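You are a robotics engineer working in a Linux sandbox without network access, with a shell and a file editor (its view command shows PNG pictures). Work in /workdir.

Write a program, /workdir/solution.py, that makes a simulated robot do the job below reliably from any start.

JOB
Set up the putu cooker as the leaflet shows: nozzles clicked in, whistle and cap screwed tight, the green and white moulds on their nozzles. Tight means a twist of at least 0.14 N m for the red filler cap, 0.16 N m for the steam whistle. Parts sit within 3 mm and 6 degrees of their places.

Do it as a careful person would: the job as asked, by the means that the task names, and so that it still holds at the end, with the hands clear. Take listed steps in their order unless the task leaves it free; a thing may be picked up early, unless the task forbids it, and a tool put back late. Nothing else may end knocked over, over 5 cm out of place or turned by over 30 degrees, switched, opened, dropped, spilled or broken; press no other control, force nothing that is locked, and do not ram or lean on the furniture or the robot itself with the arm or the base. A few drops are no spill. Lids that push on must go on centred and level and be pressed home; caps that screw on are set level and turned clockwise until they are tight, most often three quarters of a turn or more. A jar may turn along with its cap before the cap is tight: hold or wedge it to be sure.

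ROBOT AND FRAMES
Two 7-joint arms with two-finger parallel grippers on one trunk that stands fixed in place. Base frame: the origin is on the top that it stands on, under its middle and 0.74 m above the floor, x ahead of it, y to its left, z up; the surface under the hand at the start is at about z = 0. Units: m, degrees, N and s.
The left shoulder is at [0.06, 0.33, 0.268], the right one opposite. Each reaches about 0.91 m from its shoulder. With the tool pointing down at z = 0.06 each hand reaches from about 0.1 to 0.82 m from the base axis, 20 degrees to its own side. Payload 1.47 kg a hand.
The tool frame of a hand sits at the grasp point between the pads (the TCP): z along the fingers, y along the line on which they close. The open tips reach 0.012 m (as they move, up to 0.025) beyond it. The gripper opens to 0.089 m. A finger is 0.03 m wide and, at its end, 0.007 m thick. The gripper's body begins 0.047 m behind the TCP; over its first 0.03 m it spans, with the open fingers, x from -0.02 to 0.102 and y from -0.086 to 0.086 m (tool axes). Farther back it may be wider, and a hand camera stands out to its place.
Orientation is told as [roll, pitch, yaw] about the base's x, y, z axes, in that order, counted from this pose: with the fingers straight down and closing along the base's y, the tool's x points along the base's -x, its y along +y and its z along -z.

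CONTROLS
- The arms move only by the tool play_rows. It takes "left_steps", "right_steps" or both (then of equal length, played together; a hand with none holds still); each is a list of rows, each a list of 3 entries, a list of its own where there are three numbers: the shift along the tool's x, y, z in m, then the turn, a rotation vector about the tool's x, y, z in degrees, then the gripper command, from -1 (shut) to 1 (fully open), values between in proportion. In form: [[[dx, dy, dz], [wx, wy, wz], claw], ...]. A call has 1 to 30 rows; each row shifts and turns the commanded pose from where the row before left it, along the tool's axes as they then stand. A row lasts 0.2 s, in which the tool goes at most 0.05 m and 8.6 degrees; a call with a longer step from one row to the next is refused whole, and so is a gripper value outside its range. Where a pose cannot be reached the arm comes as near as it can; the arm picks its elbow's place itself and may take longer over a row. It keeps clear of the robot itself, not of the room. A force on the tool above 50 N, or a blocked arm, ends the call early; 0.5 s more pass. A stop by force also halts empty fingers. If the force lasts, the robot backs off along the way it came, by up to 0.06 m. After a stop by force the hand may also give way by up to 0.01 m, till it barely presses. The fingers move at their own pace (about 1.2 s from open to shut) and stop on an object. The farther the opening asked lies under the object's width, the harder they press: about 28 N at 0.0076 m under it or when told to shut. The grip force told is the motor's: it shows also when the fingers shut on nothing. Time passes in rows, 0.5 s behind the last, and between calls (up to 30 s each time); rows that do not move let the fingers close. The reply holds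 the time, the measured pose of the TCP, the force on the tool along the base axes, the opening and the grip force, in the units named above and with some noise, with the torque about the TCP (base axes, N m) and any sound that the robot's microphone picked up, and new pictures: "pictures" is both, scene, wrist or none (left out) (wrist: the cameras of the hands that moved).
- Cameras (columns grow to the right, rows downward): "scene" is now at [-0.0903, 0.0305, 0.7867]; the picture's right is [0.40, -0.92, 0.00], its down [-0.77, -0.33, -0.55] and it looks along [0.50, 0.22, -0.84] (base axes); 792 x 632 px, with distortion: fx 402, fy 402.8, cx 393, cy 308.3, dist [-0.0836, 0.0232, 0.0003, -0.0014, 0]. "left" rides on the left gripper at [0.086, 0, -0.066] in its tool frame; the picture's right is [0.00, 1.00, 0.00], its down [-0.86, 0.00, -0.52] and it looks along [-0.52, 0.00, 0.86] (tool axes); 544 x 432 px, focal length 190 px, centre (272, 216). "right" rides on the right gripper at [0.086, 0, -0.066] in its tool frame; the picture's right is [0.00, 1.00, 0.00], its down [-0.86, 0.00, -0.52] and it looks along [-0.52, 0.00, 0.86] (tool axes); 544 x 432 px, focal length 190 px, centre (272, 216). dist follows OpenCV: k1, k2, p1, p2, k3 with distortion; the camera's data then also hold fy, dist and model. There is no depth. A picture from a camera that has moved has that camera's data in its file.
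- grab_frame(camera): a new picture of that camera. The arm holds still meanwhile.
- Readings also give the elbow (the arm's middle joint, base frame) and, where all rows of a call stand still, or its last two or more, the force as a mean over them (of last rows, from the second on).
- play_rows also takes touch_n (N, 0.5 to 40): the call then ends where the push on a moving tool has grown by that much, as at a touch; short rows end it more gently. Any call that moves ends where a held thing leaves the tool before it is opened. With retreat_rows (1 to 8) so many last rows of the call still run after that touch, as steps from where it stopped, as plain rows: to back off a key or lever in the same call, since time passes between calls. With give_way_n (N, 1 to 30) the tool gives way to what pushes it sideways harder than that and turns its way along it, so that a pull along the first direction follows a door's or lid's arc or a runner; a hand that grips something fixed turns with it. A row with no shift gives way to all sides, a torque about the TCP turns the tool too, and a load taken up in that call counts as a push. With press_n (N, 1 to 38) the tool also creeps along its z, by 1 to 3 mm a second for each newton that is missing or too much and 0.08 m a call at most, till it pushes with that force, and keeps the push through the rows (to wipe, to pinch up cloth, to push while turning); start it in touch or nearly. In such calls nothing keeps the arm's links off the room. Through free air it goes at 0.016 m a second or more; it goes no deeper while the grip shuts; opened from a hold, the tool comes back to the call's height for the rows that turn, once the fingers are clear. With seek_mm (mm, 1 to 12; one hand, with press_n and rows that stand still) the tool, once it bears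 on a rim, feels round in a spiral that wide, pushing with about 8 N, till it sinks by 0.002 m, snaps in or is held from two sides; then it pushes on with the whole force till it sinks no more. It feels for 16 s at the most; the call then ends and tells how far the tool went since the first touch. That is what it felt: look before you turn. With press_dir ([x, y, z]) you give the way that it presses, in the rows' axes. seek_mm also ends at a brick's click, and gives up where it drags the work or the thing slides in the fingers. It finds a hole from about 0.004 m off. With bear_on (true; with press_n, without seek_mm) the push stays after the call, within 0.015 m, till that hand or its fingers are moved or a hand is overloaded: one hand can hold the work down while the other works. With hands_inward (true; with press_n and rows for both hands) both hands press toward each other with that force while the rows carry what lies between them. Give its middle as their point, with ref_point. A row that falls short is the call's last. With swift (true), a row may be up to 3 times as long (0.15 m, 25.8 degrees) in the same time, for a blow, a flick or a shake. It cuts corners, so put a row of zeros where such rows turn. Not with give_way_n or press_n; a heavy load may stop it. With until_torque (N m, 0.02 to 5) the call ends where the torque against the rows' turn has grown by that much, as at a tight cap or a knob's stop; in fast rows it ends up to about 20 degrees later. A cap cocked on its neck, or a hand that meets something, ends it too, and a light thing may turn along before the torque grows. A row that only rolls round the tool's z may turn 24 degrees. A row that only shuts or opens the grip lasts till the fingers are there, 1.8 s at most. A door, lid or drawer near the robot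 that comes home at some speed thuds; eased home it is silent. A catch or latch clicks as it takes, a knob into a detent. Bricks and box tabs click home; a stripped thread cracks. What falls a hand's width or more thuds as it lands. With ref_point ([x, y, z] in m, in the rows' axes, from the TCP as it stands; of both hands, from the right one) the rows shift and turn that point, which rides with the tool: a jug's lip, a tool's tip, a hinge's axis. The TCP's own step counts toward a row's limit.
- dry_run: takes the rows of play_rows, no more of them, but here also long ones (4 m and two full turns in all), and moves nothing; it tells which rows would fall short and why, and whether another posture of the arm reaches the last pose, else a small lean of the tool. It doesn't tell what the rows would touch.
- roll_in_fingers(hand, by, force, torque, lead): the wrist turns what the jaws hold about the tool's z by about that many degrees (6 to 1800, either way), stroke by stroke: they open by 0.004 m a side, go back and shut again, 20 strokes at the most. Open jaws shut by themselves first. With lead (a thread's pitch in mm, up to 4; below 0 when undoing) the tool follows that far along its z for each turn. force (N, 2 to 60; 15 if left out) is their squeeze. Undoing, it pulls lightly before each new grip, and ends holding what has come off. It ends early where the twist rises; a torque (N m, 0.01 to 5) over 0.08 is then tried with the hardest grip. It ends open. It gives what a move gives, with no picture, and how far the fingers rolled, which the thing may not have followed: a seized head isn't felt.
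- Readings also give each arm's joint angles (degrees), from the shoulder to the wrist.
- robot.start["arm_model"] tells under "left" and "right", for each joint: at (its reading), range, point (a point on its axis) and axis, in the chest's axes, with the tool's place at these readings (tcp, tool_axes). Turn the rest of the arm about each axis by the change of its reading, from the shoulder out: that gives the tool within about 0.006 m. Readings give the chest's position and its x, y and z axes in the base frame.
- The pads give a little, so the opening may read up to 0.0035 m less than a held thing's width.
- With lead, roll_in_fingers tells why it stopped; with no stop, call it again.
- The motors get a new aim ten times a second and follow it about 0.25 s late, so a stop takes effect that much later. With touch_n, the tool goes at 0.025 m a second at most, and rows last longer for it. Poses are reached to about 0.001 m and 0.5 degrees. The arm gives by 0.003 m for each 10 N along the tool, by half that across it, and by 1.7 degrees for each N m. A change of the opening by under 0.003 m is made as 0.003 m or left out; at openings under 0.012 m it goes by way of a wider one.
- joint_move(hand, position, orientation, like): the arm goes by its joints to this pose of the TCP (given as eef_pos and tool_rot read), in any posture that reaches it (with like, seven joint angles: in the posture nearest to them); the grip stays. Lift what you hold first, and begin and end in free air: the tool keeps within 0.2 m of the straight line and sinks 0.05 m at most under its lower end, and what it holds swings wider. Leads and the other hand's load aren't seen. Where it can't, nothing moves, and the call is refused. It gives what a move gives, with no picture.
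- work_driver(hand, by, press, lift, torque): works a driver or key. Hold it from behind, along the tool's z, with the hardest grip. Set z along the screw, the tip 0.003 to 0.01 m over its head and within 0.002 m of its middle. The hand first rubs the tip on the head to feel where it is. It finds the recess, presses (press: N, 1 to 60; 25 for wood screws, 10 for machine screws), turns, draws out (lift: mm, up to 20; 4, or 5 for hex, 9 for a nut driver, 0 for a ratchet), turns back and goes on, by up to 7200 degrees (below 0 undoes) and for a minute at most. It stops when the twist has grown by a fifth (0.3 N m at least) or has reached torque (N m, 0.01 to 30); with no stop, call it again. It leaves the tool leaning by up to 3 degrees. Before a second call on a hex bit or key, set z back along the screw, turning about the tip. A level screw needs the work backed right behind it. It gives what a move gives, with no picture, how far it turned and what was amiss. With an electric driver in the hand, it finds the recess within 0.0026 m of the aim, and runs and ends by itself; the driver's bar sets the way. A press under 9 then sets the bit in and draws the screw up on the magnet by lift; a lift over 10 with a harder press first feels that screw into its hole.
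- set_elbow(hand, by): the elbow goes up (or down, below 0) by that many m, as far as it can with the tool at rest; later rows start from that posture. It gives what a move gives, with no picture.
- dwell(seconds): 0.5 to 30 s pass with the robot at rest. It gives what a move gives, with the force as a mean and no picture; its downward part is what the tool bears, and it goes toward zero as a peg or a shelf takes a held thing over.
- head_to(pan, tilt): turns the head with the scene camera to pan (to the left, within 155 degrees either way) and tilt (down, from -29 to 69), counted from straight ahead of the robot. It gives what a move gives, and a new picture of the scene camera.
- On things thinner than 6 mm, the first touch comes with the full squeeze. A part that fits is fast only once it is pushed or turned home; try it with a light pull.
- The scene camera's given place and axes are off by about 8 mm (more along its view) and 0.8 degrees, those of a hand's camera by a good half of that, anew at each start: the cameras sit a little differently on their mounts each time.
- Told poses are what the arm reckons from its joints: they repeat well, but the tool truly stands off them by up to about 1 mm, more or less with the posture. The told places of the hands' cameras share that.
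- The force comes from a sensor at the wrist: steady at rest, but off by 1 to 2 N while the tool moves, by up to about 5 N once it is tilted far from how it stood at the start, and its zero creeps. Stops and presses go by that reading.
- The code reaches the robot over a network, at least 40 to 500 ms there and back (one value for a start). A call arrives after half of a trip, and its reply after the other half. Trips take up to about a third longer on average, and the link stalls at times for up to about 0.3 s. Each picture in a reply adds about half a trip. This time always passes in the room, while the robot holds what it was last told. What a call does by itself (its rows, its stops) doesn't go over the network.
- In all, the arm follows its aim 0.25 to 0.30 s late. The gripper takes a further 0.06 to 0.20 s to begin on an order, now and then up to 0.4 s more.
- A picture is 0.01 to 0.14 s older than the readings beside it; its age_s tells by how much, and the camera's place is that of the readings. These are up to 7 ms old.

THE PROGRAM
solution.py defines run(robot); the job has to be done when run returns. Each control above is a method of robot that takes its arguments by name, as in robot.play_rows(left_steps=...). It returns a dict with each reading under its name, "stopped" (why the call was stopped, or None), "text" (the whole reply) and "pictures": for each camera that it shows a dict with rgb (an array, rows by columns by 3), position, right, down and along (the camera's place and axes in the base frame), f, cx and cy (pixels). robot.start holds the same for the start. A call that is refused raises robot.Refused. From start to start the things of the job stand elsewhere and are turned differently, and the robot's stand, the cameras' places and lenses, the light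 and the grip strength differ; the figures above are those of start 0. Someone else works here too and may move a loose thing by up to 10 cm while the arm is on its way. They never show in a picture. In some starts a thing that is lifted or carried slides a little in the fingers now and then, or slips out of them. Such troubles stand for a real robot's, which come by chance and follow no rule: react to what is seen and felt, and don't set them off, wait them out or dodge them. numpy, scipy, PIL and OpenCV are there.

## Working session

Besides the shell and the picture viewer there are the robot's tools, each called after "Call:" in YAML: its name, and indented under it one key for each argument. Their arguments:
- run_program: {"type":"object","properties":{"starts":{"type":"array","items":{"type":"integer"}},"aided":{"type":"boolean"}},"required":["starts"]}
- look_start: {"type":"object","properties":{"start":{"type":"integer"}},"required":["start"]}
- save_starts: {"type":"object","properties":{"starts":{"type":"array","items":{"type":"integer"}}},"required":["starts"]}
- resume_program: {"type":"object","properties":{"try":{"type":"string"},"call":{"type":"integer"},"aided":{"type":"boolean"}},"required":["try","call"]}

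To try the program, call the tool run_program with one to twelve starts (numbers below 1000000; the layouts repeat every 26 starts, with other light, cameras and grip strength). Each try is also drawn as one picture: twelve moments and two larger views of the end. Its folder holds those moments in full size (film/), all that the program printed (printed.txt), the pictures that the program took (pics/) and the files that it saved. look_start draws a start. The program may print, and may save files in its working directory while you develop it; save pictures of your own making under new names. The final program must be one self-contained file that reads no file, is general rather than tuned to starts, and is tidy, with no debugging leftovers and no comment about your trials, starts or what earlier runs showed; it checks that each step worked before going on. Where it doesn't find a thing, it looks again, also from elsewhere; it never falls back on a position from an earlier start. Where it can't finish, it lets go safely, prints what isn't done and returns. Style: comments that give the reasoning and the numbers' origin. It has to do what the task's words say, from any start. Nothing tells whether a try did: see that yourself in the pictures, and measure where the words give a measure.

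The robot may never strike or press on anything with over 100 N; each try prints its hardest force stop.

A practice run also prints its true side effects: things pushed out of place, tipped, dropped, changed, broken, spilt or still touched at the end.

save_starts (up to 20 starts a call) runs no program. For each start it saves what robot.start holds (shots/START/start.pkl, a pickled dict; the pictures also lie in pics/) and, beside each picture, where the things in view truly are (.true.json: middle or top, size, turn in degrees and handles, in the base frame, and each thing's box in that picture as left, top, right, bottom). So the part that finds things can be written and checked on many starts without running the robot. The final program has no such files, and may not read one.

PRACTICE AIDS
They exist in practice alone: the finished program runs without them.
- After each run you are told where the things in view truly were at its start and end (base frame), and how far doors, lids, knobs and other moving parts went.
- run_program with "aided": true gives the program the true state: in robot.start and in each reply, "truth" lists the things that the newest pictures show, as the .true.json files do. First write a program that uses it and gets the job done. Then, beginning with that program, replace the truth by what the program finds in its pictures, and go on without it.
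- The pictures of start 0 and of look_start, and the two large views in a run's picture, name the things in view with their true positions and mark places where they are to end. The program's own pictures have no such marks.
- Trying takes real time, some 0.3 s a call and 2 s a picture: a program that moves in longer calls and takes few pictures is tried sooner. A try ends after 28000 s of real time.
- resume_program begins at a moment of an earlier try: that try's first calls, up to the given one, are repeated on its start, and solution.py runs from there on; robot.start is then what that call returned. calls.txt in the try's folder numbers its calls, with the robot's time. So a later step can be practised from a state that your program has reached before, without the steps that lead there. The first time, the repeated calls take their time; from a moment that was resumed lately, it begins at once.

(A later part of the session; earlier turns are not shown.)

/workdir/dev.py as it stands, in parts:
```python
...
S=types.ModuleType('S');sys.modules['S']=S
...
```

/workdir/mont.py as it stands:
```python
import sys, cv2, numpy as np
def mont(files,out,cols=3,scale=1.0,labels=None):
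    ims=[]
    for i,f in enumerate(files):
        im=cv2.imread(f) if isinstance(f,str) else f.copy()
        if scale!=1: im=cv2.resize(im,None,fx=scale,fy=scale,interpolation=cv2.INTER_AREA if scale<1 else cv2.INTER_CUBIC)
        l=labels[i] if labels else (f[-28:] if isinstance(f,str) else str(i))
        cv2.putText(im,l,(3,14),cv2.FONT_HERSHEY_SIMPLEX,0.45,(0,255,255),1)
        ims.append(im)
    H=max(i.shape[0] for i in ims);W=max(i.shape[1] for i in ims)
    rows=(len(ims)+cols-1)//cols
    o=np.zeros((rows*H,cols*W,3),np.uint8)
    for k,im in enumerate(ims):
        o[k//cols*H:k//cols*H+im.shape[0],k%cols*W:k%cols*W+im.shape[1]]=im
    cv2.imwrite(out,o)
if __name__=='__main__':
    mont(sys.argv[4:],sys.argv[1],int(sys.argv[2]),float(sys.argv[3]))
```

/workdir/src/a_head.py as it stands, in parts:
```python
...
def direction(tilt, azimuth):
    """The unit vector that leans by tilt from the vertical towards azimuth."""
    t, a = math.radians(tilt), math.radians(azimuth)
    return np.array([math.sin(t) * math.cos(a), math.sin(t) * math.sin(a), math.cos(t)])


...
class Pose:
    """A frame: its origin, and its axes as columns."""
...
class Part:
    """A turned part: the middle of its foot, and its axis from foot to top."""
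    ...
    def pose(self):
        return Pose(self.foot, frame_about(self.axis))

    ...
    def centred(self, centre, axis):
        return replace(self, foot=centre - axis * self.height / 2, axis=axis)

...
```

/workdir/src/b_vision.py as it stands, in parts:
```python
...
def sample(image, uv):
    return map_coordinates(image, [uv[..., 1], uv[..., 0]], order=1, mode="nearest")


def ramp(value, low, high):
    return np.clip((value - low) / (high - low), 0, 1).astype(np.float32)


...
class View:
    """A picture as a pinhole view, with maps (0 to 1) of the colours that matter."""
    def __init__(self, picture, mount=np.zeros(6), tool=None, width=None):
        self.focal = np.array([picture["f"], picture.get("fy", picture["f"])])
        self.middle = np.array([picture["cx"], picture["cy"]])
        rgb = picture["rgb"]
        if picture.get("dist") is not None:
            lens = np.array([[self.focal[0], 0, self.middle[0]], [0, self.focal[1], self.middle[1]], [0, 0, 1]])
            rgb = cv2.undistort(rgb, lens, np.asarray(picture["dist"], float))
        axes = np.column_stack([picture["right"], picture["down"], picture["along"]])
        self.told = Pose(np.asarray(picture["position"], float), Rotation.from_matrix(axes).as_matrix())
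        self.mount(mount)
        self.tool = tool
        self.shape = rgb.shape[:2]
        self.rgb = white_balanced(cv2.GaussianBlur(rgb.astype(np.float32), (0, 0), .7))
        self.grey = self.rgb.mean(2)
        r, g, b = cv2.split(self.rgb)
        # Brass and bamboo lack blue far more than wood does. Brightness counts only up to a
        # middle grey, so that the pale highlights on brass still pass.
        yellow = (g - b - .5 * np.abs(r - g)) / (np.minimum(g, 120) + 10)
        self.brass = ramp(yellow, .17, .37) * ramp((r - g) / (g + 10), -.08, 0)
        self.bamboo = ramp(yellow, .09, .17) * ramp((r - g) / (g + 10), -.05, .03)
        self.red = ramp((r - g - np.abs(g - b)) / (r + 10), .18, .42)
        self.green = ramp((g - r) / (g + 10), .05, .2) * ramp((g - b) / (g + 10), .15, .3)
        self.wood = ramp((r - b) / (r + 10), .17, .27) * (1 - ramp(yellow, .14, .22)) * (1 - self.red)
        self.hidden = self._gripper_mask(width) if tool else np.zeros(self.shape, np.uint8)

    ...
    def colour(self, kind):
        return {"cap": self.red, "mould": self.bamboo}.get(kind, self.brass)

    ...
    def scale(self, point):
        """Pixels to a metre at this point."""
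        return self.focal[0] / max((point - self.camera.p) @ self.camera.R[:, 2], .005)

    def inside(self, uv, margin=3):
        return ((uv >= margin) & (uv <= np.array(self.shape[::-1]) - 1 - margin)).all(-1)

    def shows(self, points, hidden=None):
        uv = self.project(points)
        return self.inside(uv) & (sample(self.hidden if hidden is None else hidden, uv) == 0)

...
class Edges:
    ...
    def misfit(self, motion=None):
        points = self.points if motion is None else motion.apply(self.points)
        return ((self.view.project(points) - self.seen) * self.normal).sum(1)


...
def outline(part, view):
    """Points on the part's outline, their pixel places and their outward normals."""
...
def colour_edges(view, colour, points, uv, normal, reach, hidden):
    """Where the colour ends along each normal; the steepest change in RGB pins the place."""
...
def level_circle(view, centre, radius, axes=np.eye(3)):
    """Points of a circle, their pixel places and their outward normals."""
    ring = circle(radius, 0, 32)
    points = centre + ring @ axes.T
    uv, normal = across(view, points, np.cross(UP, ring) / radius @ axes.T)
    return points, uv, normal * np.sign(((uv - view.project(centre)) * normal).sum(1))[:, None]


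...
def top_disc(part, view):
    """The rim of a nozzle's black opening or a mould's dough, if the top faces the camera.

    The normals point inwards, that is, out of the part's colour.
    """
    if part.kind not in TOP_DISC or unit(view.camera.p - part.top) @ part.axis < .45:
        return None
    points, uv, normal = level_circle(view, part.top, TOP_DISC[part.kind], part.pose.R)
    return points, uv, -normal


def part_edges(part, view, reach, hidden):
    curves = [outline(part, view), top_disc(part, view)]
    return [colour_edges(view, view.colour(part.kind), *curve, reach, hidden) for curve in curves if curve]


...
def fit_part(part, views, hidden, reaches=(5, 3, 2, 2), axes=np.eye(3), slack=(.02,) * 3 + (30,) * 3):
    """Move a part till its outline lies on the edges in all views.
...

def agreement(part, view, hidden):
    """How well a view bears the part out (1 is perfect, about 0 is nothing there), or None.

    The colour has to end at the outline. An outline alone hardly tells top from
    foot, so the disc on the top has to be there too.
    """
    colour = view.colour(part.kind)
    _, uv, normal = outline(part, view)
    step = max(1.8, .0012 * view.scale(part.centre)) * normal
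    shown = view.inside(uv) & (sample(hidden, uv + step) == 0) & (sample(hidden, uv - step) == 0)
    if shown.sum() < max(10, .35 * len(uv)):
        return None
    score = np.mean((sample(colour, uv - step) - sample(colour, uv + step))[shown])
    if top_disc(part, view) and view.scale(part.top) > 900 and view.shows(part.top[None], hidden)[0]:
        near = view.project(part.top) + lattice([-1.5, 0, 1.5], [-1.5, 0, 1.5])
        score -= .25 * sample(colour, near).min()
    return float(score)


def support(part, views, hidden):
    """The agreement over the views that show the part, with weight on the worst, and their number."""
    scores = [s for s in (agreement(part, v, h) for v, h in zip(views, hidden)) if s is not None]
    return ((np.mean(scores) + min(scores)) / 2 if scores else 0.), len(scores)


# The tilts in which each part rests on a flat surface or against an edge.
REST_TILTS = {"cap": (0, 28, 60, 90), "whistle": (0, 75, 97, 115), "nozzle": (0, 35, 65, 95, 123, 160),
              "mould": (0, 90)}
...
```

View /workdir/v/a.png

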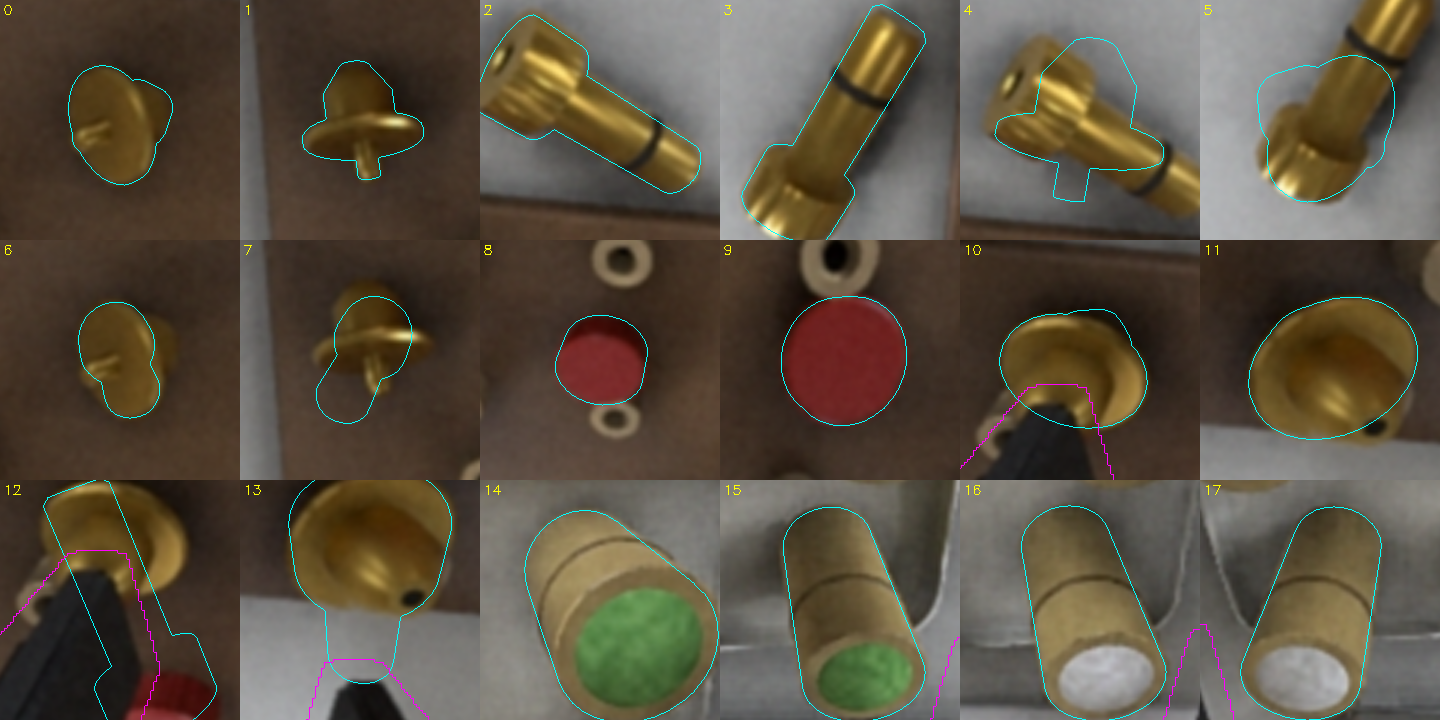

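```bash
cd /workdir; python3 - <<'E'
from dev import *
D=pickle.load(open('data/cal0.pkl','rb'))
cal=np.array([0.0014,-0.0025,-0.001,-0.0017,-0.0039,-0.0051])
V=[S.View(d['pic'],cal if d['hand']=='left' else np.zeros(6),S.Pose(d['p'],d['R']),d['w']) for d in D]
vs=[V[22],V[24]];H=[v.hidden for v in vs]
p=S.Part('nozzle',np.array([.212,.463,.01]),S.UP);print(S.support(p,vs,H));p=S.fit_part(p,vs,H);print(p.centre,p.tilt,S.support(p,vs,H))
w=S.Part('whistle',0,S.UP).centred(np.array([.1622,.5575,.0112]),S.direction(96,57));w=S.fit_part(w,V[22:26],[v.hidden for v in V[22:26]]);print(w.centre,w.tilt)
for q,vs in ((p,V[20:26]),(w,V[20:26])):
  for v in vs:
    pts,uv,n=S.outline(q,v);ok=v.shows(pts)
    e=S.part_edges(q,v,3,v.hidden)
    if ok.sum()>20: print(round(v.scale(q.centre)),len(uv),ok.sum(),[len(x.points) for x in e],[round(np.median(x.misfit()),2) for x in e if len(x.points)],np.round([S.sample(v.brass,uv+k*n)[ok].mean() for k in (-4,-3,-2,-1,0,1,2,3)],2))
E
```

```text
(np.float64(0.7026990503072739), 2)
[0.212  0.4633 0.0298] 1.6197354468055525 (np.float64(0.6589178591966629), 2)
[0.162  0.5577 0.0117] 98.30872183014928
1087 106 106 [100, 22] [np.float64(0.15), np.float64(-0.21)] [0.89 0.83 0.67 0.51 0.41 0.27 0.09 0.01]
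1717 140 140 [109, 24] [np.float64(0.28), np.float64(0.04)] [0.82 0.71 0.59 0.52 0.42 0.23 0.09 0.01]
1227 109 79 [79, 0] [np.float64(0.49)] [0.97 0.94 0.85 0.7  0.5  0.19 0.03 0.  ]
1060 102 102 [101, 0] [np.float64(0.31)] [0.97 0.92 0.8  0.61 0.38 0.19 0.06 0.02]
1396 125 125 [124, 30] [np.float64(1.05), np.float64(-1.12)] [0.91 0.82 0.66 0.47 0.22 0.03 0.   0.  ]
1719 163 163 [163, 32] [np.float64(0.14), np.float64(-0.65)] [0.93 0.94 0.9  0.78 0.57 0.26 0.05 0.  ]
793 99 99 [90] [np.float64(0.31)] [0.86 0.83 0.69 0.4  0.14 0.03 0.01 0.  ]
1088 137 137 [124] [np.float64(0.23)] [0.88 0.85 0.72 0.44 0.19 0.08 0.03 0.01]
1318 152 152 [124] [np.float64(0.43)] [0.83 0.77 0.63 0.34 0.1  0.02 0.   0.  ]
1305 144 144 [134] [np.float64(0.24)] [0.9  0.84 0.69 0.4  0.11 0.01 0.   0.  ]
1069 125 125 [109] [np.float64(0.3)] [0.87 0.82 0.66 0.36 0.12 0.01 0.   0.  ]
1089 126 126 [125] [np.float64(0.33)] [0.89 0.83 0.68 0.42 0.14 0.02 0.01 0.  ]
```

```bash
cd /workdir; python3 - <<'E'
s=open('src/b_vision.py').read()
a=s.index('def agreement');b=s.index('def support')
s=s[:a]+'''def agreement(part, view, hidden):
    """The share of the part's outline (and top disc) on which a view shows an edge of its colour.

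    None if the view shows too little of it. Edges may lie 1.2 pixels or 0.9 mm off.
    """
    tolerance = max(1.2, .0009 * view.scale(part.centre))
    shown = borne_out = total = 0
    for points, uv, normal in filter(None, (outline(part, view), top_disc(part, view))):
        keep = view.inside(uv) & (sample(hidden, uv) == 0) & (sample(hidden, uv + 3 * normal) == 0)
        edges = colour_edges(view, view.colour(part.kind), points[keep], uv[keep], normal[keep],
                             tolerance + 1, hidden)
        borne_out += ramp(np.abs(edges.misfit()), tolerance + .5, tolerance - .5).sum()
        shown, total = shown + keep.sum(), total + len(uv)
    return float(borne_out / shown) if shown >= max(12, .35 * total) else None


'''+s[b:]
s=s.replace("(0, 35, 65, 95, 123, 160)","(0, 35, 65, 95, 123)")
s=s.replace('''    points, uv, normal = level_circle(view, part.top, TOP_DISC[part.kind], part.pose.R)
''','''    if TOP_DISC[part.kind] * view.scale(part.top) < 2.5:
        return None
    points, uv, normal = level_circle(view, part.top, TOP_DISC[part.kind], part.pose.R)
''')
s=s.replace("ramp(yellow, .17, .37)","ramp(yellow, .16, .30)")
open('src/b_vision.py','w').write(s)
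E
python3 t1.py
```

```text
nozzle [0.3751 0.5519 0.0267] 125 0.82 0.41
whistle [0.1622 0.5577 0.0114] 98 0.82 0.32
nozzle [0.1541 0.5495 0.0172] 126 0.3 0.32
whistle [0.3782 0.5628 0.0192] 128 0.22 0.35
cap [0.3056 0.461  0.0212] 6 0.95 0.21
nozzle [0.2121 0.4632 0.0296] 2 0.73 0.29
whistle [0.2111 0.4734 0.0485] 112 0.27 0.27
mould [ 0.3781 -0.0677  0.0377] 1 0.67 0.29
mould [ 0.4617 -0.0619  0.037 ] 0 0.71 0.3
```

```bash
cd /workdir && ls -la . src runs && cat src/a_head.py
```

```text
.:
total 84
drwxr-xr-x  9 agent agent 4096 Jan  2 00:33 .
drwxr-xr-x 22 root  root  4096 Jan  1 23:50 ..
-rw-r--r--  1 agent agent  751 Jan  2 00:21 col.py
drwxr-xr-x  2 agent agent 4096 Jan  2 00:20 data
-rw-r--r--  1 agent agent 1400 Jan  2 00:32 dev.py
-rw-r--r--  1 agent agent 1251 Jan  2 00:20 geo1.py
-rw-r--r--  1 agent agent 2861 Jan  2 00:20 geo2.py
-rw-r--r--  1 agent agent 6150 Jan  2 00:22 geo3.py
-rw-r--r--  1 agent agent 3927 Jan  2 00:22 lib0.py
-rw-r--r--  1 agent agent  853 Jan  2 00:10 mont.py
drwxr-xr-x  2 agent agent 4096 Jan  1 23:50 pics
drwxr-xr-x  7 agent agent 4096 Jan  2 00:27 runs
drwxr-xr-x 18 agent agent 4096 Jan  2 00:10 shots
-rw-r--r--  1 agent agent 4987 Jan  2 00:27 solution.py
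drwxr-xr-x  2 agent agent 4096 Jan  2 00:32 src
drwxr-xr-x  3 agent agent 4096 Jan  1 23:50 start0
-rw-r--r--  1 agent agent  833 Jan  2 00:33 t1.py
drwxr-xr-x  2 agent agent 4096 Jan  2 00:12 v

runs:
total 28
drwxr-xr-x 7 agent agent 4096 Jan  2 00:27 .
drwxr-xr-x 9 agent agent 4096 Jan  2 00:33 ..
drwxr-xr-x 4 agent agent 4096 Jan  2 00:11 003_start0
drwxr-xr-x 4 agent agent 4096 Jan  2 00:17 004_start0
drwxr-xr-x 4 agent agent 4096 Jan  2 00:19 005_start0
drwxr-xr-x 4 agent agent 4096 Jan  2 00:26 006_start0
drwxr-xr-x 4 agent agent 4096 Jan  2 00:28 007_start0

src:
total 36
drwxr-xr-x 2 agent agent  4096 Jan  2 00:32 .
drwxr-xr-x 9 agent agent  4096 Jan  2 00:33 ..
-rw-r--r-- 1 agent agent  6424 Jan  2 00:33 a_head.py
-rw-r--r-- 1 agent agent 16641 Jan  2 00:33 b_vision.py
"""Set up the putu cooker as its leaflet shows.

The leaflet's order is: filler cap, steam whistle, four nozzles, four moulds.
Every part is a turned body, so one method serves for all of them: match its
outline in several pictures of a hand camera, search for a grasp that the arm
can reach without touching anything, and carry it to its station on the boiler.
A part that lies so that it cannot be fitted from above is first put down in a
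better pose and taken anew.

Lengths are in m, angles in degrees and forces in N. The sizes of the parts were
measured in pictures of the calibrated hand cameras and by touch.
"""
import math
from dataclasses import dataclass, replace
from itertools import product

import cv2
import numpy as np
from scipy.ndimage import map_coordinates
from scipy.optimize import least_squares
from scipy.spatial.transform import Rotation

# ---------------------------------------------------------------- the things

# Outlines as (radius, height over the foot), from the foot up.
PROFILES = {
    "cap": np.array([(.0183, 0), (.0183, .016), (.0173, .017)]),
    "whistle": np.array([(.0126, 0), (.0126, .0138), (.0075, .0138), (.0075, .0585), (.0060, .060)]),
    "nozzle": np.array([(.0037, 0), (.0037, .0115), (.0198, .0120), (.0198, .0140), (.0114, .0145),
                        (.0114, .028), (.0055, .037)]),
    "mould": np.array([(.018, 0), (.018, .074)]),
    "stud": np.array([(.0038, 0), (.0038, .011), (.0030, .012)]),
}
TOP_DISC = {"nozzle": .0027, "mould": .0135}     # radius of the opening and of the dough

# The boiler's frame has x towards the end with the stud and the neck, and y
# towards the stud's row, as in the leaflet's view from above.
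NECK, STUD = (.072, -.042), (.072, .045)
SOCKETS = [(-.072, .040), (0., .040), (-.072, -.040), (0., -.040)]
SOCKET_DOUGH = ["white", "green", "green", "white"]
BOILER_HALF = (.131, .085)      # with the handles
LID_HALF = (.108, .085)
LID_Z, SOCKET_Z, NECK_Z, STUD_FOOT_Z = .087, .0998, .099, .091
BORE_RADIUS, SOCKET_RADIUS, NECK_RADIUS = .0055, .0095, .0113
# Height of each part's foot once it is home.
SEAT_Z = {"cap": .089, "whistle": .091, "nozzle": .088, "mould": .1025}

BOARD_Z, PEG_Z, PEG_RADIUS = .010, .024, .0105
TRAY_Z, TRAY_RIM_Z = .005, .014

UP = np.array([0., 0., 1.])
TOOL_DOWN = np.diag([-1., 1., -1.])     # the tool's axes at orientation [0, 0, 0]


class Setback(Exception):
    """A step did not work out; the hand is safe, and the step may be tried again."""


# ---------------------------------------------------------------- geometry

def unit(v):
    return v / (np.linalg.norm(v, axis=-1, keepdims=True) + 1e-12)


def turn(axis, degrees):
    return Rotation.from_rotvec(np.multiply(axis, math.radians(degrees))).as_matrix()


def angle_between(a, b):
    return math.degrees(math.acos(np.clip(np.dot(a, b), -1, 1)))


def direction(tilt, azimuth):
    """The unit vector that leans by tilt from the vertical towards azimuth."""
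    t, a = math.radians(tilt), math.radians(azimuth)
    return np.array([math.sin(t) * math.cos(a), math.sin(t) * math.sin(a), math.cos(t)])


def frame_about(axis):
    """Axes (as columns) whose z is the given one."""
    x = unit(np.cross([0., 1., 0.] if abs(axis[1]) < .9 else [1., 0., 0.], axis))
    return np.column_stack([x, np.cross(axis, x), axis])


def circle(radius, height, count):
    t = np.linspace(0, 2 * np.pi, count, endpoint=False)
    return np.column_stack([radius * np.cos(t), radius * np.sin(t), np.full(count, height)])


def lattice(*axes):
    return np.stack(np.meshgrid(*axes, indexing="ij"), -1).reshape(-1, len(axes))


@dataclass(frozen=True, eq=False)
class Pose:
    """A frame: its origin, and its axes as columns."""
    p: np.ndarray
    R: np.ndarray

    def __matmul__(self, other):
        return Pose(self.apply(other.p), self.R @ other.R)

    def apply(self, points):
        return np.asarray(points) @ self.R.T + self.p

    def inverse(self):
        return Pose(-self.p @ self.R, self.R.T)

    def shifted(self, by):
        return Pose(self.p + by, self.R)

    def rpy(self):
        return Rotation.from_matrix(self.R @ TOOL_DOWN).as_euler("xyz", degrees=True)


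def flat_pose(x, y, yaw):
    return Pose(np.array([x, y, 0.]), turn(UP, yaw))


@dataclass(frozen=True, eq=False)
class Part:
    """A turned part: the middle of its foot, and its axis from foot to top."""
    kind: str
    foot: np.ndarray
    axis: np.ndarray
    dough: str = ""

    @property
    def profile(self):
        return PROFILES[self.kind]

    @property
    def height(self):
        return self.profile[-1, 1]

    @property
    def centre(self):
        return self.foot + self.axis * self.height / 2

    @property
    def top(self):
        return self.foot + self.axis * self.height

    @property
    def tilt(self):
        return angle_between(self.axis, UP)

    @property
    def pose(self):
        return Pose(self.foot, frame_about(self.axis))

    @property
    def name(self):
        return f"{self.dough} {self.kind}".strip()

    def centred(self, centre, axis):
        return replace(self, foot=centre - axis * self.height / 2, axis=axis)

    def moved(self, pose):
        return replace(self, foot=pose.apply(self.foot), axis=pose.R @ self.axis)

    def rings(self, count=24):
        """Points round each corner of the profile: (corner, point, xyz)."""
        return self.pose.apply([circle(r, h, count) for r, h in self.profile])


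# ---------------------------------------------------------------- the gripper's shape

def tip_depth(width):
    """How far the fingertips reach beyond the TCP at this opening.

    The fingers ride on links 0.055 long; this gives the stated 0.012 when open
    and 0.025 at the most.
    """
    return math.sqrt(.055 ** 2 - (width / 2 - .009) ** 2) - .030


def finger_blocks(width):
    """Both fingers as convex blocks of eight corners each, in the tool frame."""
    tip, pad = tip_depth(width), width / 2
    # Cuts across a finger from its tip back: (z, inner y, outer y, half width).
    cuts = [(tip, pad, pad + .007, .015), (tip - .020, pad, pad + .010, .015),
            (tip - .038, pad, pad + .020, .016), (tip - .062, pad + .010, pad + .042, .018)]
    return [np.array([(sx * half, side * y, z) for z, inner, outer, half in pair
                      for y in (inner, outer) for sx in (-1, 1)])
            for side in (-1, 1) for pair in zip(cuts, cuts[1:])]
```

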